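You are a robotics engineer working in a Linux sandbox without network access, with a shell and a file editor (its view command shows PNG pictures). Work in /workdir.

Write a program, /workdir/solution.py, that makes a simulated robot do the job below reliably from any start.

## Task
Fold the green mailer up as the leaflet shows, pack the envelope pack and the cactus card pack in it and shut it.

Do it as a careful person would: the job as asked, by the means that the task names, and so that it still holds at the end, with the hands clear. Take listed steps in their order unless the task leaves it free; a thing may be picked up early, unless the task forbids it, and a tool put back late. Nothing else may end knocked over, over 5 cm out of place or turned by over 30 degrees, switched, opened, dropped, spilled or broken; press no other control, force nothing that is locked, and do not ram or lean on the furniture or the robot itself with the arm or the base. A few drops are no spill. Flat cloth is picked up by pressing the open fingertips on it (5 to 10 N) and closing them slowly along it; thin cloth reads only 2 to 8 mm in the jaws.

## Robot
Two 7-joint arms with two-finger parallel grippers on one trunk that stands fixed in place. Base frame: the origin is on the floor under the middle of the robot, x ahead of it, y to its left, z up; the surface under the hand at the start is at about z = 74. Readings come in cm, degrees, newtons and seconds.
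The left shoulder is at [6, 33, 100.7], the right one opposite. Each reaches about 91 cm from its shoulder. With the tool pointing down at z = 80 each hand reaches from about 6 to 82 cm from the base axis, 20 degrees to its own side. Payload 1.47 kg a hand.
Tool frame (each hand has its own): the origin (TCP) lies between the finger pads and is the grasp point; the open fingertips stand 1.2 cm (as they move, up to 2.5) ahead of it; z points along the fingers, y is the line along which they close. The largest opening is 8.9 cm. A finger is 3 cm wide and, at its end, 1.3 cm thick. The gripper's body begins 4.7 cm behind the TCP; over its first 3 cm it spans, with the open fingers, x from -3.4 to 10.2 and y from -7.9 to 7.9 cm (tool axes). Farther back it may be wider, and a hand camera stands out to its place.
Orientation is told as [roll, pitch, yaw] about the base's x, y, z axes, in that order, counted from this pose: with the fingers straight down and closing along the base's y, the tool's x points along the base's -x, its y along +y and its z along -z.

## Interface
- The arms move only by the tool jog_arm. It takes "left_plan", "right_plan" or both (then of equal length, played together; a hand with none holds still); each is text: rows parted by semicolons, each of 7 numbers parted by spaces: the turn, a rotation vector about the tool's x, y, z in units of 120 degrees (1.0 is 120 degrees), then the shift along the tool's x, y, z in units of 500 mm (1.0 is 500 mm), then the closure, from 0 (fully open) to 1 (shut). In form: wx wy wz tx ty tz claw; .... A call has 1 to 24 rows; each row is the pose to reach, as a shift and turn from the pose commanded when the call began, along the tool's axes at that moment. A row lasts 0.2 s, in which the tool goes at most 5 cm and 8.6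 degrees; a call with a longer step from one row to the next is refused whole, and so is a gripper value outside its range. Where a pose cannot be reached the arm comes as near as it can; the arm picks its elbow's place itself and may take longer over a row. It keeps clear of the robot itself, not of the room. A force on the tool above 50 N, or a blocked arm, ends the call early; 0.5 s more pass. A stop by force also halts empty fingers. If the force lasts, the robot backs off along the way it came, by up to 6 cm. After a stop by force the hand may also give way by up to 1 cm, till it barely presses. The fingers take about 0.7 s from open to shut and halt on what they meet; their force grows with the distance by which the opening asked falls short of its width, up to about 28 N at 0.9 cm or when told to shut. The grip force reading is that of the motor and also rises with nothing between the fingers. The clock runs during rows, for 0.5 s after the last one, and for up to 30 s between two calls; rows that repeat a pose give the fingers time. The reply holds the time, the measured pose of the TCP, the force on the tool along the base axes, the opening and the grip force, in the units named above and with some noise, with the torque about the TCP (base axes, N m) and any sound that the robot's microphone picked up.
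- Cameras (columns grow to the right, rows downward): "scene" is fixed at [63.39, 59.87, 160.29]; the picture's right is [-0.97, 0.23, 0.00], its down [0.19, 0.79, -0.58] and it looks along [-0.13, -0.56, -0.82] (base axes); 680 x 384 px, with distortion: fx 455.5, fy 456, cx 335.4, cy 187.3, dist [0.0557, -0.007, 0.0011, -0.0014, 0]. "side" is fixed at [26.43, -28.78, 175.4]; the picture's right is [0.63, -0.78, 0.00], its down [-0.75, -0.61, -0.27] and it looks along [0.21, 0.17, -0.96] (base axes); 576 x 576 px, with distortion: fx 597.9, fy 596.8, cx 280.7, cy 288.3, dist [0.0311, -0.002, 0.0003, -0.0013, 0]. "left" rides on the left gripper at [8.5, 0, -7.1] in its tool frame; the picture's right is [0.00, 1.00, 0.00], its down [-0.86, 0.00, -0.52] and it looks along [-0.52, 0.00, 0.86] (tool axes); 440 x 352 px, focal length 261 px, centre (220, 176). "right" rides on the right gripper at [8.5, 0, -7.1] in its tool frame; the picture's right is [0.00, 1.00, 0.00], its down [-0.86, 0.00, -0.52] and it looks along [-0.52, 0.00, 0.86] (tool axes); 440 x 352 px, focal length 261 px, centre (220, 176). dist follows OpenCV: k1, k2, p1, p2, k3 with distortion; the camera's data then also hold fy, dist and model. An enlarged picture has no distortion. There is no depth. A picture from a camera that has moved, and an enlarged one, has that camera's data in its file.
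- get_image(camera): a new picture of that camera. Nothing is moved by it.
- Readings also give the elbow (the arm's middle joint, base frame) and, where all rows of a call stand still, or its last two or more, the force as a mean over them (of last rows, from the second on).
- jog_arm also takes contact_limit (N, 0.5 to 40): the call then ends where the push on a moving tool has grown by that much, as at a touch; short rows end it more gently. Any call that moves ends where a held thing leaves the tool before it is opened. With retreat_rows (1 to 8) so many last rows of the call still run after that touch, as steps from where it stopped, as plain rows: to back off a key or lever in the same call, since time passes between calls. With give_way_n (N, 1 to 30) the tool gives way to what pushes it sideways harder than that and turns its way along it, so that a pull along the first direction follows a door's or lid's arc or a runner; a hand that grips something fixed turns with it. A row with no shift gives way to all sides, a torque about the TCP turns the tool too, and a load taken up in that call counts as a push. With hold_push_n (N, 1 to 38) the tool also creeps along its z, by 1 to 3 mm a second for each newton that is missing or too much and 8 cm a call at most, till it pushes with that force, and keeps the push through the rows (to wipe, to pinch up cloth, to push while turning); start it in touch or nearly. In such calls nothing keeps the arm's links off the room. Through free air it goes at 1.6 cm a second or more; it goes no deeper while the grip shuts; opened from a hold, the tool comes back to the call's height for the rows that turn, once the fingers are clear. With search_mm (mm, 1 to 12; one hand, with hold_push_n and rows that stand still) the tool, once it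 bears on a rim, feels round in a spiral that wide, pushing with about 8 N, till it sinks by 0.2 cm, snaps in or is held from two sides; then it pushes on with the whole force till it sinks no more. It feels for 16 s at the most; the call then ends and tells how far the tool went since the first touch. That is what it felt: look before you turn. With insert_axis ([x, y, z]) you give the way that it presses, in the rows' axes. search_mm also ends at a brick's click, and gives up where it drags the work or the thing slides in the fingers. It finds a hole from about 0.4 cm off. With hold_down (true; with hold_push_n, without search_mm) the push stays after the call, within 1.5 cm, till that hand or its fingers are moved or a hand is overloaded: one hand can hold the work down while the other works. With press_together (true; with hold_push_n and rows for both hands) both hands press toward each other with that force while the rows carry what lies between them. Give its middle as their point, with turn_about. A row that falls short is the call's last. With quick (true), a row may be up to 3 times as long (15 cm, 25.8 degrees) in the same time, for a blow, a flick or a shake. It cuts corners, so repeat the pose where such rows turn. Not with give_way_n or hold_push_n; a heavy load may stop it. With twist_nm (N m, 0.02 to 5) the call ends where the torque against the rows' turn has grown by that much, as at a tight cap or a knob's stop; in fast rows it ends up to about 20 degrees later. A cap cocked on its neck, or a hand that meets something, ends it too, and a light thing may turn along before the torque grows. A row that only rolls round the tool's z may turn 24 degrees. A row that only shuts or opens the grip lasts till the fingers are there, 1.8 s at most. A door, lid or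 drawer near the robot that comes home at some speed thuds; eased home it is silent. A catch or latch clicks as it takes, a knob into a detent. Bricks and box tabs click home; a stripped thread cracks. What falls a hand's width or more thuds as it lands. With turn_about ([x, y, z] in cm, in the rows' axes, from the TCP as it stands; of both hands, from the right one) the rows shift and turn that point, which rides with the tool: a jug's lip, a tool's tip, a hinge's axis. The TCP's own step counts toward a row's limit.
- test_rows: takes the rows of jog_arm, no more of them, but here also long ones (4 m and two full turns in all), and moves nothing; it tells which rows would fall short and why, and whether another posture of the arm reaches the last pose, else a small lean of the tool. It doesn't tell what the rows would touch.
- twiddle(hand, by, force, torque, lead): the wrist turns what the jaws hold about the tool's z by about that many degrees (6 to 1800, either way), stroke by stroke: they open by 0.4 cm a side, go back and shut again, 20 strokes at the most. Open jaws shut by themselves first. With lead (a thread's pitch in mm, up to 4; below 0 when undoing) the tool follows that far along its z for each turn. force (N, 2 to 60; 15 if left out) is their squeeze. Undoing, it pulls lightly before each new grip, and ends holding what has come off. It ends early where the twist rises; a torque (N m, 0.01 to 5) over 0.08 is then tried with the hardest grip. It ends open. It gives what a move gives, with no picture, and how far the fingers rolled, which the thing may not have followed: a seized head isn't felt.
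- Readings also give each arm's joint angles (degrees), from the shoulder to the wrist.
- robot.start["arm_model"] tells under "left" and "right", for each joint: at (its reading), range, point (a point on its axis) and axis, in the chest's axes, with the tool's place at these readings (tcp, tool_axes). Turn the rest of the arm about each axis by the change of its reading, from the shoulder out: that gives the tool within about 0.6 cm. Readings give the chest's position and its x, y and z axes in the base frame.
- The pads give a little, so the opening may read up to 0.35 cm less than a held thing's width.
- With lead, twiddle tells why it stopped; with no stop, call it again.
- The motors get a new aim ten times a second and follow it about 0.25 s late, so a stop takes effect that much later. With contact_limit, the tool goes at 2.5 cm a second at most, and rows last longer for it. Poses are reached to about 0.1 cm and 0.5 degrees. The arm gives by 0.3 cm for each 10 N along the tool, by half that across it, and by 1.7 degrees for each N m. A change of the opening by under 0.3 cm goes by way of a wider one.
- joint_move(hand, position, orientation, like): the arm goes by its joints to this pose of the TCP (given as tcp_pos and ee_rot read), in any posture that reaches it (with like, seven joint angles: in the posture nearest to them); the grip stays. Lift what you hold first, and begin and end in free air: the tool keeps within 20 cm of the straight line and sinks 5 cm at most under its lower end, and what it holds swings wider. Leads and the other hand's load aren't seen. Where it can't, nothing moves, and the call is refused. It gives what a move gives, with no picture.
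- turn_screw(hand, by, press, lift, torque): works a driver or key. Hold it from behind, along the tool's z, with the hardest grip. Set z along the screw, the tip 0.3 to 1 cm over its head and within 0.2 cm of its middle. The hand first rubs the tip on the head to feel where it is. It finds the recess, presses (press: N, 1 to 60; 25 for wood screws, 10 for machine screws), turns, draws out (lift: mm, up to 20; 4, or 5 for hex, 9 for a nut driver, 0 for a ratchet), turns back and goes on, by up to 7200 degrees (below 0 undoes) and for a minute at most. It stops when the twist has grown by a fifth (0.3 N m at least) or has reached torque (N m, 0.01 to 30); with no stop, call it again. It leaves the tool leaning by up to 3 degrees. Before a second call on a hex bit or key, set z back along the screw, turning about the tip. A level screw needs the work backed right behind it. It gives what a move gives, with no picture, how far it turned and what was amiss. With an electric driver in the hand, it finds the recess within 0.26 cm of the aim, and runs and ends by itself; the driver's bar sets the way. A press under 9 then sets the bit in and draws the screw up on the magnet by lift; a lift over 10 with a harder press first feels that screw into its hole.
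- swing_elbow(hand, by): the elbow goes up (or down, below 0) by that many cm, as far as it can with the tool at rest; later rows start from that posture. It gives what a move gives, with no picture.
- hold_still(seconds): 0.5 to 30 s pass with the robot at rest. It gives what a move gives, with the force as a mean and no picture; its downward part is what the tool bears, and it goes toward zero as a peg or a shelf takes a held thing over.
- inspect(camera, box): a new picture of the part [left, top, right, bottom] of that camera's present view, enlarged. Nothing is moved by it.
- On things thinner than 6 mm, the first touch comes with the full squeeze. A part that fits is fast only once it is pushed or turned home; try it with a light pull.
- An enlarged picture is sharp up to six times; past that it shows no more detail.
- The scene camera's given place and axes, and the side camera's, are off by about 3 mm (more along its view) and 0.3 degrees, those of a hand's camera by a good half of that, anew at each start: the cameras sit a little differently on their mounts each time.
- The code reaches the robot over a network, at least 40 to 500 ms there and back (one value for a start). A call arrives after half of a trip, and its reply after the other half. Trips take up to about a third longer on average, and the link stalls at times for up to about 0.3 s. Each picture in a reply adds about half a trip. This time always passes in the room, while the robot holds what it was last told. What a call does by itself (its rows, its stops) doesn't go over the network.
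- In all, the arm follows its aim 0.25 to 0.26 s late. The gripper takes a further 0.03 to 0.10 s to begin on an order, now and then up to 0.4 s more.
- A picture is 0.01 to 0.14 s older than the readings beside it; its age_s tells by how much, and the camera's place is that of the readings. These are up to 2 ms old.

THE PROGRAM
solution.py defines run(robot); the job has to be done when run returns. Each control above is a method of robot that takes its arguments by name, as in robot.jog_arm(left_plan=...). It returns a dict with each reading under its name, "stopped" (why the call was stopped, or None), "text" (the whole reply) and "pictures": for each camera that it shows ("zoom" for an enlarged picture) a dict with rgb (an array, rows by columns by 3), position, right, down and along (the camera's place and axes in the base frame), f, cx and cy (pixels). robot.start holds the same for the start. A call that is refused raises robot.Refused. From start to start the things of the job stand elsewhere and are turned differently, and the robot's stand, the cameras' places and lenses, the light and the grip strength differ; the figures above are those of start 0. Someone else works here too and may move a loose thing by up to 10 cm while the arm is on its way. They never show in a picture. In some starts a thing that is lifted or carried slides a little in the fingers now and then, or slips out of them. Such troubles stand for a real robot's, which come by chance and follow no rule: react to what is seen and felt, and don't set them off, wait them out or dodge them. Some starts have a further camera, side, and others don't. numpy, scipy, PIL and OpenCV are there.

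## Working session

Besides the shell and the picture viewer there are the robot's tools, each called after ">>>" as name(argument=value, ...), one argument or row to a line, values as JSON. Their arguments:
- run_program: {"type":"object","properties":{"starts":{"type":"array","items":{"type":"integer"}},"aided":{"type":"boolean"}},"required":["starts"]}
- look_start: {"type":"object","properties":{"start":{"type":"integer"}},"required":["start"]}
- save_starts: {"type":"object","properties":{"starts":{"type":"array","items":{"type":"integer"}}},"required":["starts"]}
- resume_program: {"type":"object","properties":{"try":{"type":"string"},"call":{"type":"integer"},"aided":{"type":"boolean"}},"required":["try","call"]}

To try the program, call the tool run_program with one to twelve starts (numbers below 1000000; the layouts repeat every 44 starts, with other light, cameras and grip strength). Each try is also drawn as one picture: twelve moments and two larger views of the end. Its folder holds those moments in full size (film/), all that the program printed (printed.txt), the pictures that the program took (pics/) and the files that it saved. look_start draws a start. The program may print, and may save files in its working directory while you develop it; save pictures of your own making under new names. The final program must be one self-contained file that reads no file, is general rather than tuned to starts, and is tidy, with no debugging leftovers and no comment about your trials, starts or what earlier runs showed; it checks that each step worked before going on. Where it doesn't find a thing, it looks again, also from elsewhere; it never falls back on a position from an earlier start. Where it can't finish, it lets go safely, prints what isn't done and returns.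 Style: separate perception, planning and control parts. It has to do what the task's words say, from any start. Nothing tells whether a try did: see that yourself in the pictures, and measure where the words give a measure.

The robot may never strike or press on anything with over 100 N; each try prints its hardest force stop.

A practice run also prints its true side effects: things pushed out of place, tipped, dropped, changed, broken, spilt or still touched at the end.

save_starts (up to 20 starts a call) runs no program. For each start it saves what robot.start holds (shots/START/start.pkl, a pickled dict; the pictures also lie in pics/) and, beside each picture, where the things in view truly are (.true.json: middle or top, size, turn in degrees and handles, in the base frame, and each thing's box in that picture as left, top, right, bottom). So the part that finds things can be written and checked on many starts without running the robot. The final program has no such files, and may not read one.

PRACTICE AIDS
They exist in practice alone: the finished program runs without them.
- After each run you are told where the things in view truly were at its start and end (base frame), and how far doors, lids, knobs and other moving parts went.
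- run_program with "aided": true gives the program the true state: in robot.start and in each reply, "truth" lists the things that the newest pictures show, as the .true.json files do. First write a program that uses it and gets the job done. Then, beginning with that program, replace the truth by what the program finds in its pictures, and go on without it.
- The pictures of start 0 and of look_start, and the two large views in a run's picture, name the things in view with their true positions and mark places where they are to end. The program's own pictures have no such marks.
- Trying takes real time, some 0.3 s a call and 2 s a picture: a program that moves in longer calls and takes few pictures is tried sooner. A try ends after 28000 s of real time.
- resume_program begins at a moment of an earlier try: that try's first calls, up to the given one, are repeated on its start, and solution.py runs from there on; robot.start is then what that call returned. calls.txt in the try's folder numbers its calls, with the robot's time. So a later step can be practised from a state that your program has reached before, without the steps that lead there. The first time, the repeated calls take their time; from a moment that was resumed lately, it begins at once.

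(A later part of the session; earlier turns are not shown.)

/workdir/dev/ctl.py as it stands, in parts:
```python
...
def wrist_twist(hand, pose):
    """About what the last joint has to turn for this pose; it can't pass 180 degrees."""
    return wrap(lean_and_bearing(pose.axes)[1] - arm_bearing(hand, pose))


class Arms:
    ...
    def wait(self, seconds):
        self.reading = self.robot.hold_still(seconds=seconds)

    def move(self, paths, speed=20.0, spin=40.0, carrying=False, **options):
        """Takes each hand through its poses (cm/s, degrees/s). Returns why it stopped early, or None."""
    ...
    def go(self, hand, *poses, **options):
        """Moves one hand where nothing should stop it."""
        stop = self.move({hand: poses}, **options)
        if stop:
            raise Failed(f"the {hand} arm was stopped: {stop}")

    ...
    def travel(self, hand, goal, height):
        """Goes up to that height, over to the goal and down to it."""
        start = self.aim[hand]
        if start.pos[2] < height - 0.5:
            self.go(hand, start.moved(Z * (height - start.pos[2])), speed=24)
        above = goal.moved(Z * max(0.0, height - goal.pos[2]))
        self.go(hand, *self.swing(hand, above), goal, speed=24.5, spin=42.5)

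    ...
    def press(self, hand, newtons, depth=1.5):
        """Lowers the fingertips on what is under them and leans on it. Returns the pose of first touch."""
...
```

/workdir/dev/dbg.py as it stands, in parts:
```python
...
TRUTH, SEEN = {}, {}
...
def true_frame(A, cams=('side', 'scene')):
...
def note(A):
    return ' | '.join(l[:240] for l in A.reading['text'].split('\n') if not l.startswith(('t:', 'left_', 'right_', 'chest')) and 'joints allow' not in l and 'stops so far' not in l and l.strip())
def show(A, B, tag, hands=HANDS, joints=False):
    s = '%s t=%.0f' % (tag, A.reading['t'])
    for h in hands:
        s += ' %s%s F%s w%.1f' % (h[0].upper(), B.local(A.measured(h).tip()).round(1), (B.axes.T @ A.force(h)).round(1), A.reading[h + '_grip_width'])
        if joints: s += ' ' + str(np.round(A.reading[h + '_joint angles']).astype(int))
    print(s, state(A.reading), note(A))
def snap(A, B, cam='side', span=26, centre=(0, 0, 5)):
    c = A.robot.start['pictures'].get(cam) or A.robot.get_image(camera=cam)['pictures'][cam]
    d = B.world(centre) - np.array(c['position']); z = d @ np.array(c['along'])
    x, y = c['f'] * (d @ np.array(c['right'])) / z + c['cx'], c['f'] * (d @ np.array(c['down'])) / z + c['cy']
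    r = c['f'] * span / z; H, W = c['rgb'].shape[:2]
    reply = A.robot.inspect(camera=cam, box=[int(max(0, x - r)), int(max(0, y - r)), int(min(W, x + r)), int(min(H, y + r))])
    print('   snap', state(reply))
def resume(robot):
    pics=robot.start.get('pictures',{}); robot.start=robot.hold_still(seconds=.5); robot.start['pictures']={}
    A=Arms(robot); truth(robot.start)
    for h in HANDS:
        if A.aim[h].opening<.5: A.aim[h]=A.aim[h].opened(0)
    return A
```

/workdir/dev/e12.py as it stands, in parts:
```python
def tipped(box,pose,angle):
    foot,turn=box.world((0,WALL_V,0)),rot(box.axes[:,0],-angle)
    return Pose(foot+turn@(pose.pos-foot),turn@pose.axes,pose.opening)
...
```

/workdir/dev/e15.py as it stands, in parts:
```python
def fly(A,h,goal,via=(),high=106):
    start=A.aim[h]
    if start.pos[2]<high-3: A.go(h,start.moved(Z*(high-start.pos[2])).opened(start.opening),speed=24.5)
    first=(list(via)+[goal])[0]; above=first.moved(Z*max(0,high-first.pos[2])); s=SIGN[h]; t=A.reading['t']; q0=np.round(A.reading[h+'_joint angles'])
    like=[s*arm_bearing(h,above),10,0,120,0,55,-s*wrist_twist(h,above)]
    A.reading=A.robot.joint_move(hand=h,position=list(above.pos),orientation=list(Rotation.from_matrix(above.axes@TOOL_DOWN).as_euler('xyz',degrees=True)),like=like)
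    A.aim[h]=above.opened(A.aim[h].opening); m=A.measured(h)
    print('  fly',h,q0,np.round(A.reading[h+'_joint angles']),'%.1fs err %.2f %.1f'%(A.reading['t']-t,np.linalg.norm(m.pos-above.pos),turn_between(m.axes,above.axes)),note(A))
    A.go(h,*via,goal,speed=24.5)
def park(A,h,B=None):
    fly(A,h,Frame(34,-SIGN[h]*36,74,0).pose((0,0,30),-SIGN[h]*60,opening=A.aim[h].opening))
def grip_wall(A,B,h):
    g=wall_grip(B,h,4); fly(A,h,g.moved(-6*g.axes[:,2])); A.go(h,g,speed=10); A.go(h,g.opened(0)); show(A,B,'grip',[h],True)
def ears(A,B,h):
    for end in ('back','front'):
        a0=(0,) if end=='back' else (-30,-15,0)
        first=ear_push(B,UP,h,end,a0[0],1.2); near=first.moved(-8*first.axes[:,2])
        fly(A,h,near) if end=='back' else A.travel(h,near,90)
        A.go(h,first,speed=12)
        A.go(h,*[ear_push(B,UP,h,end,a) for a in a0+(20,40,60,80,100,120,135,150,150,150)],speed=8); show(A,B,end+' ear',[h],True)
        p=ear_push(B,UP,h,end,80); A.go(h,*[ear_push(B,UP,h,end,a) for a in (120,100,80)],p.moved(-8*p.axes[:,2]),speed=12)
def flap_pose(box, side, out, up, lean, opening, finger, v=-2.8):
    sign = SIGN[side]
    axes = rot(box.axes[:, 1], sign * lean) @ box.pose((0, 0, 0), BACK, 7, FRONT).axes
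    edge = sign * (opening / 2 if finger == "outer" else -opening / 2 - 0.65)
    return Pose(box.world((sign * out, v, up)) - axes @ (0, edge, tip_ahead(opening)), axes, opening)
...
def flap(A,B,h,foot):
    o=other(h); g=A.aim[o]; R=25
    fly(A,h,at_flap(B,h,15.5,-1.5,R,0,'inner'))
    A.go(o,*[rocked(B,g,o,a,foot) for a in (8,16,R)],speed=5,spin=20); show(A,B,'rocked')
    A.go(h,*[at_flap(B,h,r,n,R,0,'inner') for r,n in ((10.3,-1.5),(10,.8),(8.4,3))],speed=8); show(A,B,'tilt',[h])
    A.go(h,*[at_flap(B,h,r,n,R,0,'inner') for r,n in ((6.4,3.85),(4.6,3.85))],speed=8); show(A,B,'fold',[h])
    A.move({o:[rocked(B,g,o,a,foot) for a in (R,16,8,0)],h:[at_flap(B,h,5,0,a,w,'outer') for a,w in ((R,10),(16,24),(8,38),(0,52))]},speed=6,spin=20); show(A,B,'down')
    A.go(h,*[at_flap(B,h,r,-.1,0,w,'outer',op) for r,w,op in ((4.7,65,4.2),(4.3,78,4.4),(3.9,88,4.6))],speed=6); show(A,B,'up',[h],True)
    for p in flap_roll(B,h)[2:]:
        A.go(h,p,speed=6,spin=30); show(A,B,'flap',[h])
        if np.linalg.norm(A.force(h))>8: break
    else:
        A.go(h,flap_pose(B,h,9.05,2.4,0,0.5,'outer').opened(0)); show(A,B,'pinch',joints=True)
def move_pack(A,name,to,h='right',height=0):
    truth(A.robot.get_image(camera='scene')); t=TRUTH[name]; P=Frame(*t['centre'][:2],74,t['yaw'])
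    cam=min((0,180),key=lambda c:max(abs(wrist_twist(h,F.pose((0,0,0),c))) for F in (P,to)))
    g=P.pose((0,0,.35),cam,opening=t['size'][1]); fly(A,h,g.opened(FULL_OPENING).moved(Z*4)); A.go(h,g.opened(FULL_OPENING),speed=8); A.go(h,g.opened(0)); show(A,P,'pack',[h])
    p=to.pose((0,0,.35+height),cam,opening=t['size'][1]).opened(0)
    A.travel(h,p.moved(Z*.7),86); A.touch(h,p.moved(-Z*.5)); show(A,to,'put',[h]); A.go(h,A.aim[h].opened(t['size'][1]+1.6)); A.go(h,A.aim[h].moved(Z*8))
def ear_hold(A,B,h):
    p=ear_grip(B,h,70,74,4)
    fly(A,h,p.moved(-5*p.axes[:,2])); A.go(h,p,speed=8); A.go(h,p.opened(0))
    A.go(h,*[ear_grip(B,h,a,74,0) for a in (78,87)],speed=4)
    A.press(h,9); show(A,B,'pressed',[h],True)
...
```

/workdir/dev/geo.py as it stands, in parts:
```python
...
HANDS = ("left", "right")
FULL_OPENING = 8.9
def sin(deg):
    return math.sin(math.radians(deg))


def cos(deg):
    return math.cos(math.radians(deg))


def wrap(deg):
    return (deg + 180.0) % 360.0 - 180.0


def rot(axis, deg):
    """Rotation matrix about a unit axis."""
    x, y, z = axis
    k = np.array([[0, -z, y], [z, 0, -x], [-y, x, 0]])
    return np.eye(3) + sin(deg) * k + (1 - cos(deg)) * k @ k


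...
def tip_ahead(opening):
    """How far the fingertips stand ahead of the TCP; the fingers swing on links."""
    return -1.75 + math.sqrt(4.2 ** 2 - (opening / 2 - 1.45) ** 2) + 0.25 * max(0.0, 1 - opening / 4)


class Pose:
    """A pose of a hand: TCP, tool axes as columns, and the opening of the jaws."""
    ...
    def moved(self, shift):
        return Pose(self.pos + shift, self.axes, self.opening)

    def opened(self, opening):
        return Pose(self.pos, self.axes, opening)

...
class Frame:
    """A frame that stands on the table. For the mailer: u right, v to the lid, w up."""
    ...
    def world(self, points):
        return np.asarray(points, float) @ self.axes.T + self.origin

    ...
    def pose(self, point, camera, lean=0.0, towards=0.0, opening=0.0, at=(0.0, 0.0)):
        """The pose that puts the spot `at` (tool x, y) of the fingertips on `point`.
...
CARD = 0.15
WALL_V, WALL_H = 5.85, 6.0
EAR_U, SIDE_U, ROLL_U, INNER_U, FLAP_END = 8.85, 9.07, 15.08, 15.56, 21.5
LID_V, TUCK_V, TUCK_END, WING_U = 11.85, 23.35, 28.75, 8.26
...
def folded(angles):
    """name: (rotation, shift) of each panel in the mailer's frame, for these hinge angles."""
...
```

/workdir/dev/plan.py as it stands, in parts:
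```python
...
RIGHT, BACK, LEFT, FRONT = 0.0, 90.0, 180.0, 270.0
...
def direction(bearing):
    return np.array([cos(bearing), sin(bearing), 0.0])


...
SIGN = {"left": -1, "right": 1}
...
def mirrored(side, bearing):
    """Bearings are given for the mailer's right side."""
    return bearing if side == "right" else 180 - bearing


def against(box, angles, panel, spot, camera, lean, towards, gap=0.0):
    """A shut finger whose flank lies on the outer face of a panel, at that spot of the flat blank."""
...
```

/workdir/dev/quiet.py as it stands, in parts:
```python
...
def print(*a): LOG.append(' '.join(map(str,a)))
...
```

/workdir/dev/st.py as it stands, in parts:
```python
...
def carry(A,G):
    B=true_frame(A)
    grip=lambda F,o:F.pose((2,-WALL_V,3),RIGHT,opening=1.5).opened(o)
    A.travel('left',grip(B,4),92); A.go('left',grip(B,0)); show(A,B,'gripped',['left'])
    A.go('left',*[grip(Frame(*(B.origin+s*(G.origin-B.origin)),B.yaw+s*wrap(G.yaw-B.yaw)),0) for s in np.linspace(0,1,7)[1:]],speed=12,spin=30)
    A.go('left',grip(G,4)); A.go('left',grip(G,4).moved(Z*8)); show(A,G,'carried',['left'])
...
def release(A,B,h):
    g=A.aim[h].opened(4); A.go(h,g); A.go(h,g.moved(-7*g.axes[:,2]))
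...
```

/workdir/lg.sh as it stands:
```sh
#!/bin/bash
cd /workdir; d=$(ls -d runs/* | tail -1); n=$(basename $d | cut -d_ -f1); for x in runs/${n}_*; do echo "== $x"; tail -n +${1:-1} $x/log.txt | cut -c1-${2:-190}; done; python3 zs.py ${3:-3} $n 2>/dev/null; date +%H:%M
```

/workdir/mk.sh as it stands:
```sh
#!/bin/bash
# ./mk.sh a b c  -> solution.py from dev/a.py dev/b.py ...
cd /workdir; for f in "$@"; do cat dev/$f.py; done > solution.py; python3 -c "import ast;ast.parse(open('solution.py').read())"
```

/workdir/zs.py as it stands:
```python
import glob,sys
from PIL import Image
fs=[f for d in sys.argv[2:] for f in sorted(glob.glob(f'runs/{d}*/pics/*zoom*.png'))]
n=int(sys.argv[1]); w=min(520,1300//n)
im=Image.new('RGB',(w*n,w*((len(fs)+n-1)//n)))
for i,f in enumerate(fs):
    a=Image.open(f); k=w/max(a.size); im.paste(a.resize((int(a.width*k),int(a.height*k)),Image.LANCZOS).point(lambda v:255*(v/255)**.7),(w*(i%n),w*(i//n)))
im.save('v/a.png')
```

>>> resume_program(
  try="035_start10",
  call=77,
  aided=true,
)

```text
start 10: the program ran to its end; ended at 372 s after 131 calls; force stops 0; side effects: none; picture: runs/037_start10/film.png
truly, at the start (base frame, cm): green mailer middle [43.7, 13.9, 74.1], turned -79.0 degrees; envelope pack middle [49.0, -15.3, 74.8], turned -35.0 degrees; green mailer inside top [44.1, 14.0, 74.2], turned -79.0 degrees; cactus card pack middle [37.1, -19.8, 74.9], turned -63.0 degrees; mailer leaflet middle [73.9, -19.0, 87.3], turned -90.0 degrees; green mailer front wall middle [35.1, 12.1, 74.1], turned to 0.0 degrees (shut 90.0, open 0.0); green mailer right inner wall middle [47.4, -4.3, 74.1], turned to 0.0 degrees (shut 90.0, open 0.0); green mailer left front ear middle [32.9, 23.4, 74.1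], turned to -0.0 degrees (shut 90.0, open 0.0); green mailer right front ear middle [37.5, 0.9, 74.1], turned to -0.0 degrees (shut 90.0, open 0.0); green mailer left outer wall middle [41.3, 25.7, 74.1], turned to -0.0 degrees (shut 90.0, open 0.0); green mailer right outer wall middle [46.1, 2.0, 74.1], turned to -0.0 degrees (shut 90.0, open 0.0); green mailer right wall top middle [46.8, -1.1, 74.1], turned to 0.0 degrees (shut 90.0, open 0.0); green mailer back wall middle [52.4, 15.6, 74.1], turned to -0.0 degrees (shut 90.0, open 0.0); green mailer left wall top middle [40.6, 28.9, 74.1], turned to 0.0 degrees (shut 90.0, open 0.0); green mailer left back ear middle [49.9, 26.8, 74.1], turned to 0.0 degrees (shut 90.0, open 0.0); green mailer left inner wall middle [40.0, 32.0, 74.1], turned to 0.0 degrees (shut 90.0, open 0.0)
truly, at the end (base frame, cm): green mailer middle [44.1, 3.2, 74.1], turned -90.0 degrees; envelope pack middle [49.9, -21.4, 74.8], turned 1.0 degrees; green mailer inside top [44.5, 3.2, 74.2], turned -90.0 degrees; cactus card pack middle [37.0, -29.0, 74.9], turned 0.0 degrees; green mailer left lid wing middle [51.7, 13.8, 85.9], turned to 0.1 degrees (shut 90.0, open 0.0); green mailer left wall top middle [44.1, 12.1, 80.2], turned to 73.2 degrees (shut 90.0, open 0.0); green mailer left front ear middle [40.6, 12.1, 77.2], turned to 89.5 degrees (shut 90.0, open 0.0); green mailer left outer wall middle [44.1, 12.3, 77.1], turned to 89.7 degrees (shut 90.0, open 0.0); green mailer left inner wall middle [44.1, 11.8, 77.3], turned to 105.6 degrees (shut 90.0, open 0.0); green mailer right lid wing middle [51.8, -7.3, 85.9], turned to -1.2 degrees (shut 90.0, open 0.0); green mailer tuck flap middle [53.5, 3.2, 93.9], turned to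 -0.1 degrees (shut 90.0, open 0.0); green mailer left back ear middle [47.6, 12.1, 77.2], turned to 89.5 degrees (shut 90.0, open 0.0); green mailer right wall top middle [44.2, -5.7, 80.2], turned to 75.2 degrees (shut 90.0, open 0.0); tea towel middle [45.5, -59.8, 74.1]; green mailer right front ear middle [40.6, -5.7, 77.2], turned to 89.5 degrees (shut 90.0, open 0.0); green mailer lid middle [51.7, 3.2, 85.7], turned to -6.3 degrees (shut 90.0, open 0.0)
truly, parts that move: green mailer front wall turns from 90 (shut) to 0 (open) degrees: 0 at the start, 0 to 0 on the way, 0 at the end; green mailer right inner wall turns from 90 (shut) to 0 (open) degrees: 0 at the start, 0 to 0 on the way, 0 at the end; green mailer left front ear turns from 90 (shut) to 0 (open) degrees: -0 at the start, -0 to -0 on the way, -0 at the end; green mailer right front ear turns from 90 (shut) to 0 (open) degrees: -0 at the start, -0 to -0 on the way, -0 at the end; green mailer left outer wall turns from 90 (shut) to 0 (open) degrees: -0 at the start, -0 to -0 on the way, -0 at the end; green mailer right outer wall turns from 90 (shut) to 0 (open) degrees: -0 at the start, -0 to -0 on the way, -0 at the end; green mailer right wall top turns from 90 (shut) to 0 (open) degrees: 0 at the start, 0 to 0 on the way, 0 at the end; green mailer back wall turns from 90 (shut) to 0 (open) degrees: -0 at the start, -0 to -0 on the way, -0 at the end
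   snap
```

```bash
cd /workdir && ./lg.sh 1 220 3
```

```text
== runs/037_start10
  fly right [-118.   32.  157.  142.   30.   43.  110.] [ 21. -28.   2. 128.   1.  80.  85.] 3.8s err 0.06 0.2 
pack t=187 R[0.  0.  0.4] F[ 0.5 -0.6  0.7] w5.4 [40.0, 15.3, 74.1] 0.0 0 lid=-6 rfe=-15 bw=75 fw=90  
put t=193 R[ 0.  -0.   0.4] F[0.1 0.7 0.8] w5.4  stopped in row 5 (right hand): the force on the tool changed by as much as was asked; the commanded pose now lies on the row's line, as far along as the tool got
  fly right [ 23. -34. -11. 131.  -6.  82.  14.] [ 22.  -3.   0. 105.  -0.  78.  58.] 2.3s err 0.10 0.2 
pack t=204 R[-0.1 -0.   0.4] F[-1.2 -1.1  2.2] w5.7  
put t=210 R[ 0.1 -0.   0.1] F[-0.1  0.7  0.6] w0.0  stopped in row 6 (right hand): the force on the tool changed by as much as was asked; the commanded pose now lies on the row's line, as far along as the tool got
  fly right [  9.  -6.  -4. 108.   0.  77.   6.] [ -7. -39.   0. 136.   0.  84.  54.] 1.8s err 0.10 0.2 
gripped t=222 L[ 2.1 -5.8  3.1] F[-0.1  0.   0.2] w0.2 lfe=-15  
carried t=228 L[ 1.9 -5.9 11.1] F[ 0.1  0.2 -0.3] w4.0 [44.9, 3.1, 74.1] -90.0 0 bw=73  
  fly left [117. -12. -67. 106. -11.  79. -37.] [ 20. -25.   1. 131.  27.  67. 102.] 3.4s err 0.10 0.2 
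grip t=236 L[-4.2 -5.6  2.9] F[ 0.1  0.  -0.1] w0.2 [ 27   6   5 147  60  25  68]  
  fly right [ -7. -39.   0. 136.   0.  83.  53.] [ -6.   2.   6. 109.  46.  75.  76.] 2.4s err 0.19 0.2 
back ear t=245 R[6.7 3.4 3.4] F[0.5 0.1 0.5] w0.0 [ 40  23   2 118 149 -11  38] rbe=139 bw=69  
front ear t=255 R[ 6.5 -3.2  2.9] F[0.3 0.4 0.2] w0.0 [ -9  19  44 134  -8  28 160] rfe=153 rbe=72 bw=67  
  fly left [ 18. -26.   2. 132.  27.  68. 100.] [ -6. -39.   0. 135.   0.  84.  54.] 1.7s err 0.17 0.1 
  fly right [-24. -18.  44. 115.  23.  77. 134.] [ 22. -20.   7. 127.  28.  62. 108.] 1.7s err 0.07 0.0 
grip t=270 R[ 4.4 -5.6  3. ] F[-0.2  0.1  0.3] w0.2 [ 27  11  13 141  57  21  77] [45.2, 3.2, 74.1] -90.0 0 rfe=79  
  fly left [ -6. -39.   0. 135.   0.  84.  54.] [ -9.   3.   1. 106.  44.  82.  71.] 1.7s err 0.09 0.4 
back ear t=278 L[-6.6  3.7  3.3] F[-0.2  0.   0.3] w0.0 [ 23  18  12 127 140  -7  40] lbe=142  
front ear t=288 L[-6.5 -3.1  3.1] F[-0.2  0.4  0.2] w0.0 [-22  13  50 141  -1  28 148] lfe=150 lbe=73  
  fly left [-31. -23.  41. 119.  25.  80. 123.] [  -5.    6.   28.   94.    4.   87. -173.] 6.5s err 0.10 0.2 
pressed t=306 L[-10.    2.4   2.5] F[-0.9 -3.5  8.6] w0.2 [   2   12   23  140  -14   20 -159] lfe=77 bw=84  
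  fly right [ 20. -20.   8. 127.  29.  63. 107.] [ 26. -29. -34. 141.  46.  68. -21.] 3.3s err 0.10 0.1 
rocked t=317 L[-10.8   2.5   2.1] F[-1.1 -0.8  3.7] w0.2 R[23.7 -2.8 10.7] F[-0.8  0.   0.8] w4.2 [45.1, 3.8, 77.8] -90.0 24 low=24 fw=87  
tilt t=320 R[15.1 -2.9 11.7] F[ 0.3 -0.8 -0.7] w4.2 riw=4 rwt=5 row=19  
fold t=321 R[11.5 -2.8 11. ] F[ 4.7 -0.9  2.8] w4.2 [44.8, 4.1, 77.8] -92.0 24 lbe=76 rwt=90 row=24 riw=6  
down t=323 L[-9.9  2.5  2.7] F[ 0.3 -2.4  9.8] w0.2 R[11.  -2.8  5.9] F[ 0.4 -0.5 -0.5] w4.2 [44.8, 3.4, 74.2] -93.0 1 rwt=82 low=10 row=48 rfe=81 rbe=83  
up t=325 R[ 8.2 -2.8  5.8] F[ 1.1 -0.2 -0.9] w4.6 [ 48  14 -31 146 102  58 -66] rwt=69 lbe=78 riw=4 row=78 rfe=87 rbe=88  
flap t=327 R[ 7.5 -2.6  5.4] F[-0.3 -0.7  3. ] w4.1 [44.5, 3.6, 74.1] -94.0 0 rwt=82 riw=14 row=84 rfe=90  
flap t=329 R[ 7.4 -2.9  4.1] F[-1.3  0.6  0.6] w3.6 rwt=78 riw=54 row=88 fw=84  
flap t=330 R[ 8.1 -2.7  2.7] F[-0.8  0.4  0.6] w2.4 rwt=92 riw=71 rbe=89  
flap t=330 R[ 8.3 -2.4  2.6] F[-5.1  2.9  1.3] w1.4 [44.8, 3.3, 74.1] -92.0 0 rwt=85 lbe=76 riw=85  
pinch t=331 L[-9.8  2.4  2.8] F[ 2.2 -2.2  9.2] w0.2 [ -22   17   45  139  -32   22 -147] R[ 8.6 -2.6  2.7] F[-1.8  3.4  3.1] w0.7 [ 82  16 -42 137  15  26  29] rwt=74 riw=106 row=90  
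free t=334 L[-10.4   2.2   8.9] F[ 0.5 -0.1  0.6] w4.0 R[ 8.9 -1.8  2.6] F[-1.7  1.2  6.2] w0.6 [44.4, 3.3, 74.1] -90.0 0 lbe=74  
   snap 
  fly left [  -2.  -15.   25.  118.    7.   67. -175.] [ 10. -24. -32. 136.  45.  81. -29.] 3.6s err 0.09 0.1 
rocked t=344 L[-23.4  -2.7  10.5] F[ 0.1 -0.1  0. ] w4.2 R[ 9.9 -1.9  2.5] F[-0.5 -0.1  5. ] w0.6 [44.3, 2.5, 77.9] -90.0 25  
tilt t=346 L[-15.3  -2.9  11.7] F[-2.   0.6  0.1] w4.2 liw=2 lwt=2 low=20  
fold t=347 L[-11.5  -2.7  10.8] F[-1.1  0.1  0.6] w4.2 low=41 lfe=80 lbe=80  
down t=350 L[-11.1  -2.8   5.6] F[-0.  -0.7  0.1] w4.2 R[ 8.9 -1.8  2.7] F[ 0.8 -0.7  4.7] w0.6 [44.3, 3.3, 74.2] -90.0 0 lfe=89 low=87 lbe=89  
up t=351 L[-8.2 -2.9  5.9] F[-2.   1.1  0.1] w4.7 [ 25   9 -20 149  91  58 -69] lwt=40 lfe=111 low=92 liw=10 lbe=108  
flap t=353 L[-7.4 -2.9  5.3] F[0.9 0.8 1.7] w4.0 lwt=83 lfe=89 low=89 lbe=89  
flap t=355 L[-7.5 -2.9  4. ] F[0.2 0.3 1.4] w3.6 lwt=89 liw=35  
flap t=356 L[-8.1 -2.8  2.6] F[ 0.8 -0.5  0.6] w2.2 lwt=92 liw=65  
flap t=357 L[-8.5 -2.8  2.5] F[ 3.3 -1.2  2.3] w1.4 lwt=88 liw=80  
pinch t=358 L[-8.9 -2.9  2.6] F[-2.9 -2.   5.8] w0.7 [ 44   5 -12 147  -6  22  37] R[ 8.9 -2.   2.6] F[-0.5  1.2  4.8] w0.6 [ 78  15 -38 137  11  26  31] lwt=73 liw=107  
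  fly left [ 46. -20. -10. 124.  -8.  71.  38.] [ -6. -39.  -0. 135.  -0.  84.  54.] 1.7s err 0.26 0.5 
  fly right [ 84. -15. -38. 115. -15.  72.  50.] [ -6. -39.  -0. 135.   0.  84.  54.] 2.6s err 0.07 0.3 
end t=371 liw=106  
   snap 
   snap 
09:57
```

View /workdir/v/a.png

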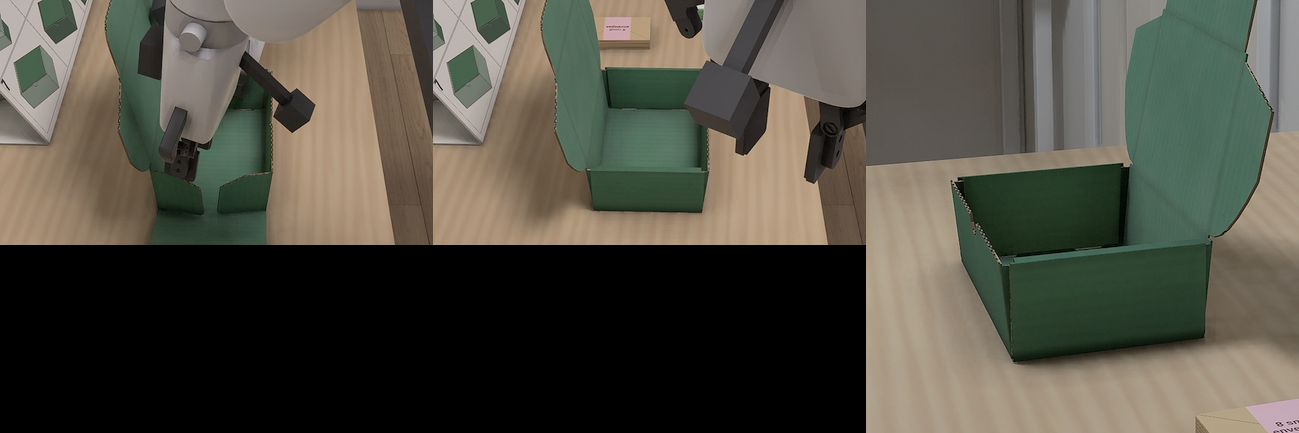

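```bash
cd /workdir
tail -5 runs/037_start10/calls.txt; ls start0/pics shots/10/pics; ls pics | head
```

```text
204 371.4 s jog_arm
205 371.5 s get_image
206 371.6 s inspect
207 371.6 s get_image
208 371.7 s inspect
shots/10/pics:
000_left.json
000_left.png
000_left.true.json
000_right.json
000_right.png
000_right.true.json
000_scene.json
000_scene.png
000_scene.true.json
000_side.json
000_side.png
000_side.true.json

start0/pics:
000_left.json
000_left.png
000_right.json
000_right.png
000_scene.json
000_scene.png
000_side.json
000_side.png
```

```bash
cd /workdir && grep -ilE "click|thud|sound|heard" runs/*/log.txt runs/*/printed.txt | head; grep -ihE "click|thud|sound|heard" runs/*/log.txt runs/*/printed.txt | cut -c1-250 | head -5
cat > dev/e16.py <<'E'
def look(A,B,h,point,bearing,slope,dist,half=None):
    """camera of hand h looks at point from that bearing (box), down by slope"""
    along=-(direction(bearing)*cos(slope)+Z*sin(slope))
    axes=B.pose((0,0,0),bearing,90-slope-31.3,bearing).axes
    pos=B.world(np.array(point)-dist*along)-axes@(8.5,0,-7.1)
    return Pose(pos,axes,FULL_OPENING)
def zoom(A,h,B,point,r):
    c=A.robot.get_image(camera=h)['pictures'][h]
    d=B.world(point)-np.array(c['position']); z=d@np.array(c['along'])
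    x,y=c['f']*(d@np.array(c['right']))/z+c['cx'],c['f']*(d@np.array(c['down']))/z+c['cy']; k=c['f']*r/z
    A.robot.inspect(camera=h,box=[int(max(0,x-k)),int(max(0,y-k*.6)),int(min(440,x+k)),int(min(352,y+k*.6))])
def run(robot):
    A=resume(robot); B=true_frame(A); print(A.reading.keys())
    v=look(A,B,'right',(-8.6,0,4.5),RIGHT,50,24); v=v.moved(B.axes@(0,-3,0))
    fly(A,'right',v); zoom(A,'right',B,(-8.6,0,2),8); park(A,'right')
    g=flap_pose(B,'left',9.15,.6,0,.6,'outer')
    fly(A,'left',g.opened(3).moved(Z*6)); A.go('left',g.opened(3),speed=6); A.go('left',g.opened(0),g.opened(0)); show(A,B,'low pinch',['left']); print(A.reading['text'][-300:])
    A.go('left',g.opened(3)); A.go('left',g.opened(3).moved(Z*7)); show(A,B,'off',['left'])
    t=flap_pose(B,'left',8.8,6.9,0,0,'outer'); A.go('left',t.moved(Z)); A.go('left',t); A.press('left',8); show(A,B,'top',['left']); print(A.reading['text'][-300:])
    A.go('left',t.moved(Z*3)); show(A,B,'off',['left']); park(A,'left')
    fly(A,'right',v); zoom(A,'right',B,(-8.6,0,2),8); park(A,'right')
E
sed -i '/^def run/,$d' dev/e15.py; ./mk.sh geo ctl plan dbg st walls e12 e13 e14 e15 e16 quiet
```

```text
(no output)
```

>>> resume_program(
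  try="037_start10",
  call=204,
  aided=true,
)

```text
start 10: the program ran to its end; ended at 409 s after 33 calls; force stops 0; side effects: none; picture: runs/038_start10/film.png
truly, at the start (base frame, cm): green mailer middle [43.7, 13.9, 74.1], turned -79.0 degrees; envelope pack middle [49.0, -15.3, 74.8], turned -35.0 degrees; green mailer inside top [44.1, 14.0, 74.2], turned -79.0 degrees; cactus card pack middle [37.1, -19.8, 74.9], turned -63.0 degrees; mailer leaflet middle [73.9, -19.0, 87.3], turned -90.0 degrees; green mailer front wall middle [35.1, 12.1, 74.1], turned to 0.0 degrees (shut 90.0, open 0.0); green mailer right inner wall middle [47.4, -4.3, 74.1], turned to 0.0 degrees (shut 90.0, open 0.0); green mailer left front ear middle [32.9, 23.4, 74.1], turned to -0.0 degrees (shut 90.0, open 0.0); green mailer right front ear middle [37.5, 0.9, 74.1], turned to -0.0 degrees (shut 90.0, open 0.0); green mailer left outer wall middle [41.3, 25.7, 74.1], turned to -0.0 degrees (shut 90.0, open 0.0); green mailer right outer wall middle [46.1, 2.0, 74.1], turned to -0.0 degrees (shut 90.0, open 0.0); green mailer right wall top middle [46.8, -1.1, 74.1], turned to 0.0 degrees (shut 90.0, open 0.0); green mailer back wall middle [52.4, 15.6, 74.1], turned to -0.0 degrees (shut 90.0, open 0.0); green mailer left wall top middle [40.6, 28.9, 74.1], turned to 0.0 degrees (shut 90.0, open 0.0); green mailer left back ear middle [49.9, 26.8, 74.1], turned to 0.0 degrees (shut 90.0, open 0.0); green mailer left inner wall middle [40.0, 32.0, 74.1], turned to 0.0 degrees (shut 90.0, open 0.0)
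truly, at the end (base frame, cm): green mailer middle [49.6, 0.9, 74.1], turned -66.0 degrees; envelope pack middle [51.2, -29.0, 74.8], turned 0.0 degrees; green mailer inside top [50.0, 1.0, 74.2], turned -66.0 degrees; cactus card pack middle [37.0, -29.0, 74.9], turned 0.0 degrees; green mailer left lid wing middle [53.8, 14.4, 85.4], turned to 0.1 degrees (shut 90.0, open 0.0); green mailer left inner wall middle [41.9, 17.7, 74.8], turned to 1.0 degrees (shut 90.0, open 0.0); green mailer left wall top middle [43.2, 14.8, 74.5], turned to 1.0 degrees (shut 90.0, open 0.0); green mailer left back ear middle [49.4, 12.1, 77.4], turned to 56.7 degrees (shut 90.0, open 0.0); tea towel middle [45.5, -59.8, 74.1]; green mailer left front ear middle [42.6, 8.1, 76.9], turned to 75.5 degrees (shut 90.0, open 0.0); green mailer left outer wall middle [44.6, 11.9, 74.3], turned to 3.3 degrees (shut 90.0, open 0.0); green mailer tuck flap middle [60.8, 6.0, 93.2], turned to -0.1 degrees (shut 90.0, open 0.0); green mailer right front ear middle [50.5, -9.0, 76.9], turned to 77.8 degrees (shut 90.0, open 0.0); green mailer right inner wall middle [57.3, -16.0, 74.1], turned to 0.1 degrees (shut 90.0, open 0.0); green mailer right wall top middle [55.9, -13.1, 74.1], turned to 0.3 degrees (shut 90.0, open 0.0); green mailer lid middle [58.1, 4.8, 85.3], turned to -5.8 degrees (shut 90.0, open 0.0)
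truly, parts that move: green mailer front wall turns from 90 (shut) to 0 (open) degrees: 0 at the start, 0 to 0 on the way, 0 at the end; green mailer right inner wall turns from 90 (shut) to 0 (open) degrees: 0 at the start, 0 to 0 on the way, 0 at the end; green mailer left front ear turns from 90 (shut) to 0 (open) degrees: -0 at the start, -0 to -0 on the way, -0 at the end; green mailer right front ear turns from 90 (shut) to 0 (open) degrees: -0 at the start, -0 to -0 on the way, -0 at the end; green mailer left outer wall turns from 90 (shut) to 0 (open) degrees: -0 at the start, -0 to -0 on the way, -0 at the end; green mailer right outer wall turns from 90 (shut) to 0 (open) degrees: -0 at the start, -0 to -0 on the way, -0 at the end; green mailer right wall top turns from 90 (shut) to 0 (open) degrees: 0 at the start, 0 to 0 on the way, 0 at the end; green mailer back wall turns from 90 (shut) to 0 (open) degrees: -0 at the start, -0 to -0 on the way, -0 at the end
  fly right [ 34.   8.   5.  93.   8.  77. 101.] [ -6. -39.  -0. 136.   0.  84.  54.] 1.6s err 0.25 0.4
```

```bash
cd /workdir && ./lg.sh 1 420 2
```

```text
== runs/038_start10
dict_keys(['stopped', 'text', 't', 'left_tcp_pos', 'left_ee_rot', 'left_ft_force', 'left_mean force', 'left_torque', 'left_grip_width', 'left_grasp_force', 'left_joint angles', 'left_elbow', 'right_tcp_pos', 'right_ee_rot', 'right_ft_force', 'right_mean force', 'right_torque', 'right_grip_width', 'right_grasp_force', 'right_joint angles', 'right_elbow', 'chest position', 'chest axes', 'truth', 'pictures'])
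  fly right [ -5. -39.  -1. 134.  -0.  84.  54.] [ 35.   8.   3.  92.   8.  77. 101.] 2.5s err 0.18 0.3 
  fly right [ 35.   9.   4.  92.   8.  78. 101.] [ -6. -39.   0. 136.  -0.  83.  54.] 1.9s err 0.20 0.3 
  fly left [ -6. -39.  -0. 135.   0.  84.  54.] [ 36.  -9.   2. 112.  -6.  74.  65.] 1.6s err 0.21 0.2 
low pinch t=385 L[-8.8 -2.8  0.7] F[-0.2 -0.   0.2] w0.2 [49.5, 0.9, 74.1] -66.0 0 lfe=89 low=4 lbe=57 fw=90 bw=75 lid=-6 rfe=78 rbe=72  
dth: 8.89
right_grasp_force: 0.0
right_joint angles: [-6.0, -39.4, 0.0, 136.9, -0.1, 82.3, 54.1]
right_elbow: [-8.55, -31.37, 126.64]
left joints allow a turn about the tool's z of: [280.0, -160.0]
chest position: [-0.15, -0.04, 100.55]
chest axes: [[1.0, 0.0, 0.0], [0.0, 1.0, 0.0], [0.0, 0.0, 1.0]]
off t=388 L[-9.  -2.8  7.8] F[-0.4  0.1 -0.7] w3.0 lfe=76  
top t=396 L[-8.6 -2.8  5.7] F[-1.4  0.7  5.4] w0.0  
89
right_grasp_force: 0.1
right_joint angles: [-6.0, -39.4, 0.0, 136.9, -0.1, 82.3, 54.1]
right_elbow: [-8.55, -31.37, 126.64]
left joints allow a turn about the tool's z of: [250.0, -110.0]
chest position: [-0.16, -0.04, 100.55]
chest axes: [[1.0, 0.0, 0.0001], [0.0, 1.0, 0.0], [-0.0001, 0.0, 1.0]]
off t=397 L[-8.8 -3.1  9.8] F[-0.2  0.5 -0.2] w0.0  
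  fly left [ 33.  -9.   4. 112.  -6.  74.  64.] [ -6. -39.  -0. 135.  -0.  84.  54.] 1.7s err 0.09 0.2 
  fly right [ -6. -39.   0. 137.  -0.  82.  54.] [ 34.   8.   4.  92.   8.  77. 101.] 2.5s err 0.20 0.2 
  fly right [ 34.   8.   5.  93.   8.  77. 101.] [ -6. -39.  -0. 136.   0.  84.  54.] 1.6s err 0.25 0.4 
10:02
```

View /workdir/runs/038_start10/film.png

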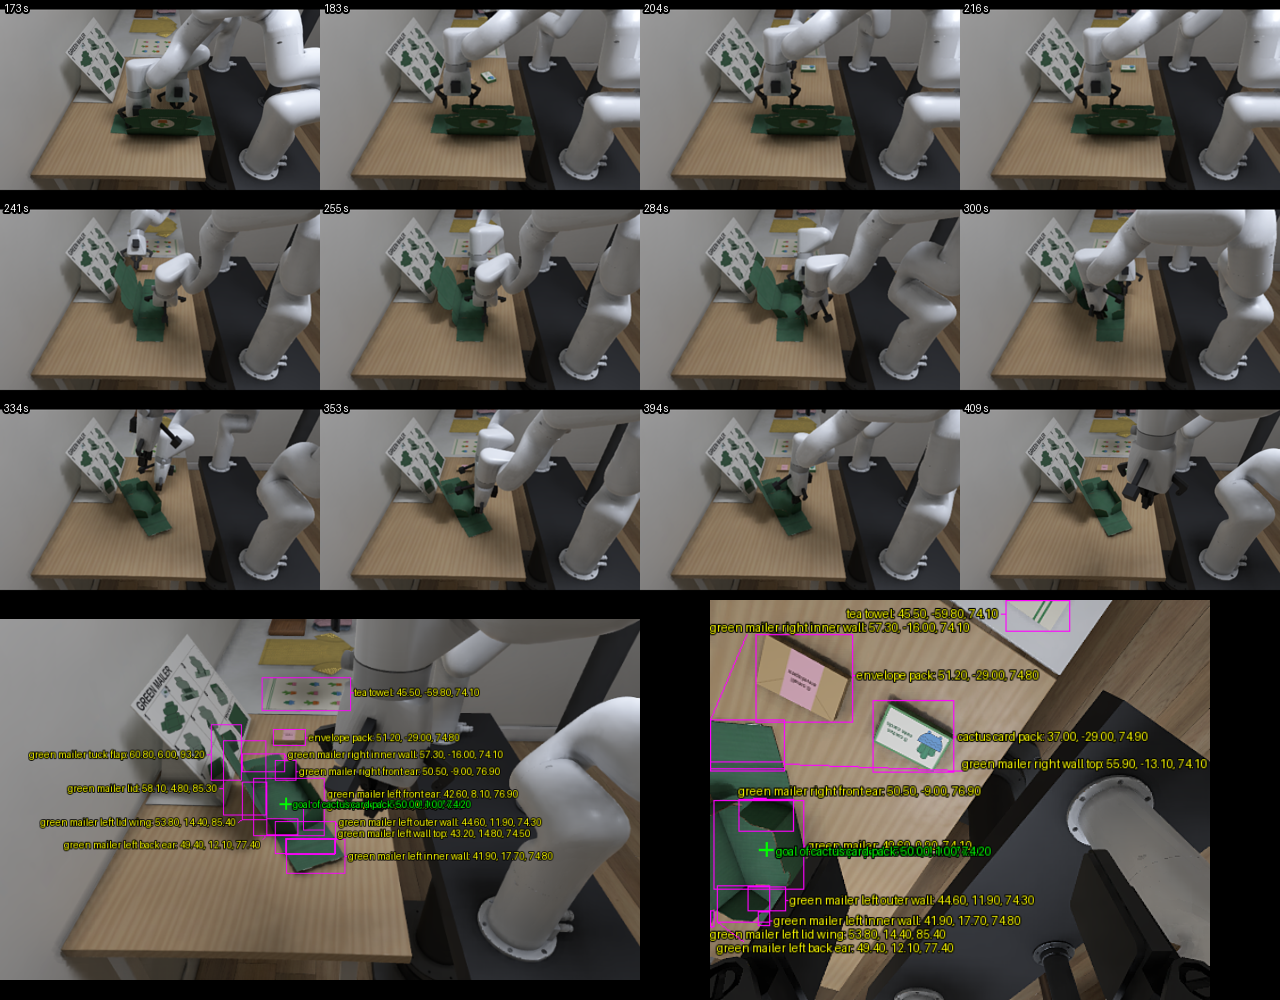

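```bash
cd /workdir
cat > dev/e16.py <<'E'
def look(A,B,h,point,bearing,slope,dist):
    along=-(direction(bearing)*cos(slope)+Z*sin(slope))
    axes=B.pose((0,0,0),bearing,90-slope-31.3+0,bearing).axes if 0 else B.pose((0,0,0),bearing,58.7-slope,bearing).axes
    return Pose(B.world(np.array(point)-dist*along)-axes@(8.5,0,-7.1),axes,FULL_OPENING)
def zoom(A,h,B,point,r):
    c=A.robot.get_image(camera=h)['pictures'][h]
    d=B.world(point)-np.array(c['position']); z=d@np.array(c['along'])
    x,y=c['f']*(d@np.array(c['right']))/z+c['cx'],c['f']*(d@np.array(c['down']))/z+c['cy']; k=c['f']*r/z
    A.robot.inspect(camera=h,box=[int(max(0,x-k)),int(max(0,y-k*.8)),int(min(440,x+k)),int(min(352,y+k*.8))])
def ear_grip(B,h,bw,ear,opening):
    turn,shift=folded({'back':90,h+' back ear':ear})[h+' back ear']
    out=mirrored(h,270+90-ear)
    return tipped(B,B.pose(turn[:,:2]@(SIGN[h]*(EAR_U+4.3),WALL_V+2.6)+shift,out+180,30,out,1.0),90-bw).opened(opening)
def flap_roll(box, side):
    return [flap_pose(box, side, *spot, "outer") for spot in (
        (12.3, 3.8, 58, 4.6), (9.35, 3.8, 58, 4.6), (9.3, 4.2, 30, 4.0), (9.3, 3.6, 10, 3.6), (9.3, 2.6, 0, 2.4), (9.3, 1.6, 0, 1.8))]
def ang():
    g=lambda n,d:TRUTH.get(n,{}).get('now',d)
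    return g('back wall',87),g('lid',-6)
def lid_pose(B,h,bw,psi,u,s,n,opening,finger=0):
    turn=rot(X,psi-90); out=mirrored(h,RIGHT)
    point=np.array((0,WALL_V+6*cos(bw),CARD/2+6*sin(bw)))+turn@(SIGN[h]*u,-(n-finger*opening/2),s)
    axes=B.axes@turn@B.axes.T@B.pose((0,0,0),out,65,out).axes
    return Pose(B.world(point)-axes[:,2]*tip_ahead(opening),axes,opening)
def wing(A,B,h,bw,psi):
    P=lambda u,n,op,f=1,s=7.3:lid_pose(B,h,bw,psi,u,s,n,op,f)
    A.go(h,P(18,-2.5,4.4),P(11.8,-2.5,4.4),speed=12)
    A.go(h,P(11.8,-.7,4.4),P(11.4,1.2,4.4),P(10.6,2.3,4.4),P(9,3.2,4.4),speed=6); show(A,B,'wing',[h],True)
    A.go(h,P(7.2,3.2,4.4),P(5.9,2.3,3.4),P(5.6,1.3,2.2),P(5.6,.15,.6,0).opened(0),speed=5); show(A,B,'pinched')
def lid(A,B):
    snap(A,B,'scene',span=16); snap(A,B,span=16); bw,l=ang(); psi=bw+l; print(bw,l)
    fly(A,'left',lid_pose(B,'left',bw,psi,16,11.7,0,4)); A.go('left',lid_pose(B,'left',bw,psi,7.1,7.6,0,4),speed=8); A.go('left',lid_pose(B,'left',bw,psi,7.1,7.6,0,.3).opened(0)); show(A,B,'lid held',['left'],True)
    T=lambda a,gap=0:against(B,{'back':bw,'lid':l,'tuck':a},'tuck',(5.2,TUCK_V+3.8),RIGHT,65,RIGHT,gap)
    fly(A,'right',T(0,1.5).moved(-7*T(0).axes[:,2])); A.go('right',T(0,1.5),speed=10)
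    A.go('right',*map(T,(0,20,40,60,80,100,118,118)),speed=7); show(A,B,'tuck',joints=True)
    A.go('right',T(100),T(80),T(70).moved(-10*T(0).axes[:,2]),speed=10); show(A,B,'off',['right'])
    wing(A,B,'right',bw,psi)
    A.go('left',lid_pose(B,'left',bw,psi,7.1,7.6,0,3)); A.go('left',lid_pose(B,'left',bw,psi,17,11.7,0,4),speed=12)
    wing(A,B,'left',bw,psi); snap(A,B,'scene',span=16)
    H=lambda h,p,n=.15,op=.6,u=5.6:lid_pose(B,h,bw,p,u,7.3+(u-5.6)*.3,n,op).opened(0 if op<1 else op)
    A.move({h:[H(h,p) for p in (90,105,120,135)] for h in HANDS},speed=6,spin=20); show(A,B,'lowered',joints=True)
    A.go('right',H('right',135,-.5,2)); A.go('right',H('right',135,-.5,2,16),speed=8); show(A,B,'let go',['right'])
    K=lambda p,a,r,gap=0:against(B,{'back':bw,'lid':p-bw,'tuck':a},'tuck',(-1.5,TUCK_V+r),-45,45,-45,gap)
    fly(A,'right',K(135,55,4.4,2.5),high=100)
    for steps in (((135,60,4.4),(137,80,4.4),(141,100,4.4),(147,112,4.2)),((153,112,3.5),(159,106,2.4))):
        A.move({'right':[K(*s) for s in steps],'left':[H('left',s[0]) for s in steps]},speed=4,spin=15); show(A,B,'tucked',joints=True)
    D=lambda p,gap=0:against(B,{'back':bw,'lid':p-bw},'lid',(0,LID_V+9.3),-45,25,-45,gap)
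    A.go('right',K(159,106,2.4,2),K(159,106,-3,2),D(159,1.5),D(159,.1),speed=8); show(A,B,'on top'); snap(A,B,span=14)
    A.go('left',H('left',159,-.6,2)); A.go('left',H('left',159,-.6,2,16),speed=6); show(A,B,'let go')
    A.go('right',D(166),D(172),D(176),speed=3); show(A,B,'down',['right']); A.press('right',6); show(A,B,'shut',['right']); A.wait(15)
    A.go('right',A.aim['right'].moved(Z*10),speed=6); show(A,B,'off',[]); park(A,'left'); park(A,'right'); snap(A,B,span=14); A.wait(30); snap(A,B,'scene',span=14)
def run(robot):
    A=resume(robot)
    A.go('left',A.aim['left'].moved(Z*12))
    move_pack(A,'cactus card pack',Frame(37,-29,74,0)); move_pack(A,'envelope pack',Frame(51,-29,74,0)); park(A,'right')
    carry(A,Frame(45,3,74,-90))
    B=true_frame(A); grip_wall(A,B,'left'); B=true_frame(A); ears(A,B,'right'); release(A,B,'left'); park(A,'left')
    B=true_frame(A); grip_wall(A,B,'right'); B=true_frame(A); ears(A,B,'left'); ear_hold(A,B,'left')
    release(A,B,'right'); B=true_frame(A)
    flap(A,B,'right',9.9)
    release(A,B,'left'); B=true_frame(A)
    flap(A,B,'left',SIDE_U)
    release(A,B,'left'); park(A,'left',B); release(A,B,'right'); B=true_frame(A)
    fly(A,'right',look(A,B,'right',(-8.6,-2,4),RIGHT,45,24)); zoom(A,'right',B,(-8.6,0,2),7)
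    for k,name in enumerate(('envelope pack','cactus card pack')):
        park(A,'right'); move_pack(A,name,Frame(*B.world((0,.3,0)),B.yaw+90),height=.15+1.6*k)
    park(A,'right'); B=true_frame(A); lid(A,B)
E
python3 - <<'E'
s=open('dev/e15.py').read()
s=s.replace("flap_pose(B,h,9.05,2.4,0,0.5,'outer')","flap_pose(B,h,9.1,1.0,0,0.5,'outer')")
s=s.replace("""    cam=min((0,180),key=lambda c:max(abs(wrist_twist(h,F.pose((0,0,0),c))) for F in (P,to)))
    g=P.pose((0,0,.35),cam,opening=t['size'][1]);""","""    cam=min((0,180),key=lambda c:max(abs(wrist_twist(h,F.pose((0,0,0),c))) for F in (P,to))) if not height else 180
    lean=12 if height else 0; cam0=min((0,180),key=lambda c:abs(wrap(P.yaw+c-150))) if height else cam
    g=P.pose((0,0,.35+lean*.026),cam0,lean,cam0,opening=t['size'][1]);""")
s=s.replace("p=to.pose((0,0,.35+height),cam,opening=t['size'][1]).opened(0)","p=to.pose((0,0,.35+lean*.026+height),cam,lean,cam,opening=t['size'][1]).opened(0)")
s=s.replace("A.travel(h,p.moved(Z*.7),86);","A.travel(h,p.moved(Z*.7),88);").replace("A.go(h,A.aim[h].moved(Z*8))\ndef ear_hold","A.go(h,A.aim[h].moved(Z*9))\ndef ear_hold")
s=s.replace("    print('  fly',h,q0,","    if abs(A.reading[h+'_joint angles'][6])>150 or note(A): print('  fly',h,q0,")
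open('dev/e15.py','w').write(s)
E
./mk.sh geo ctl plan dbg st walls e12 e13 e14 e15 e16 quiet
```

```text
(no output)
```

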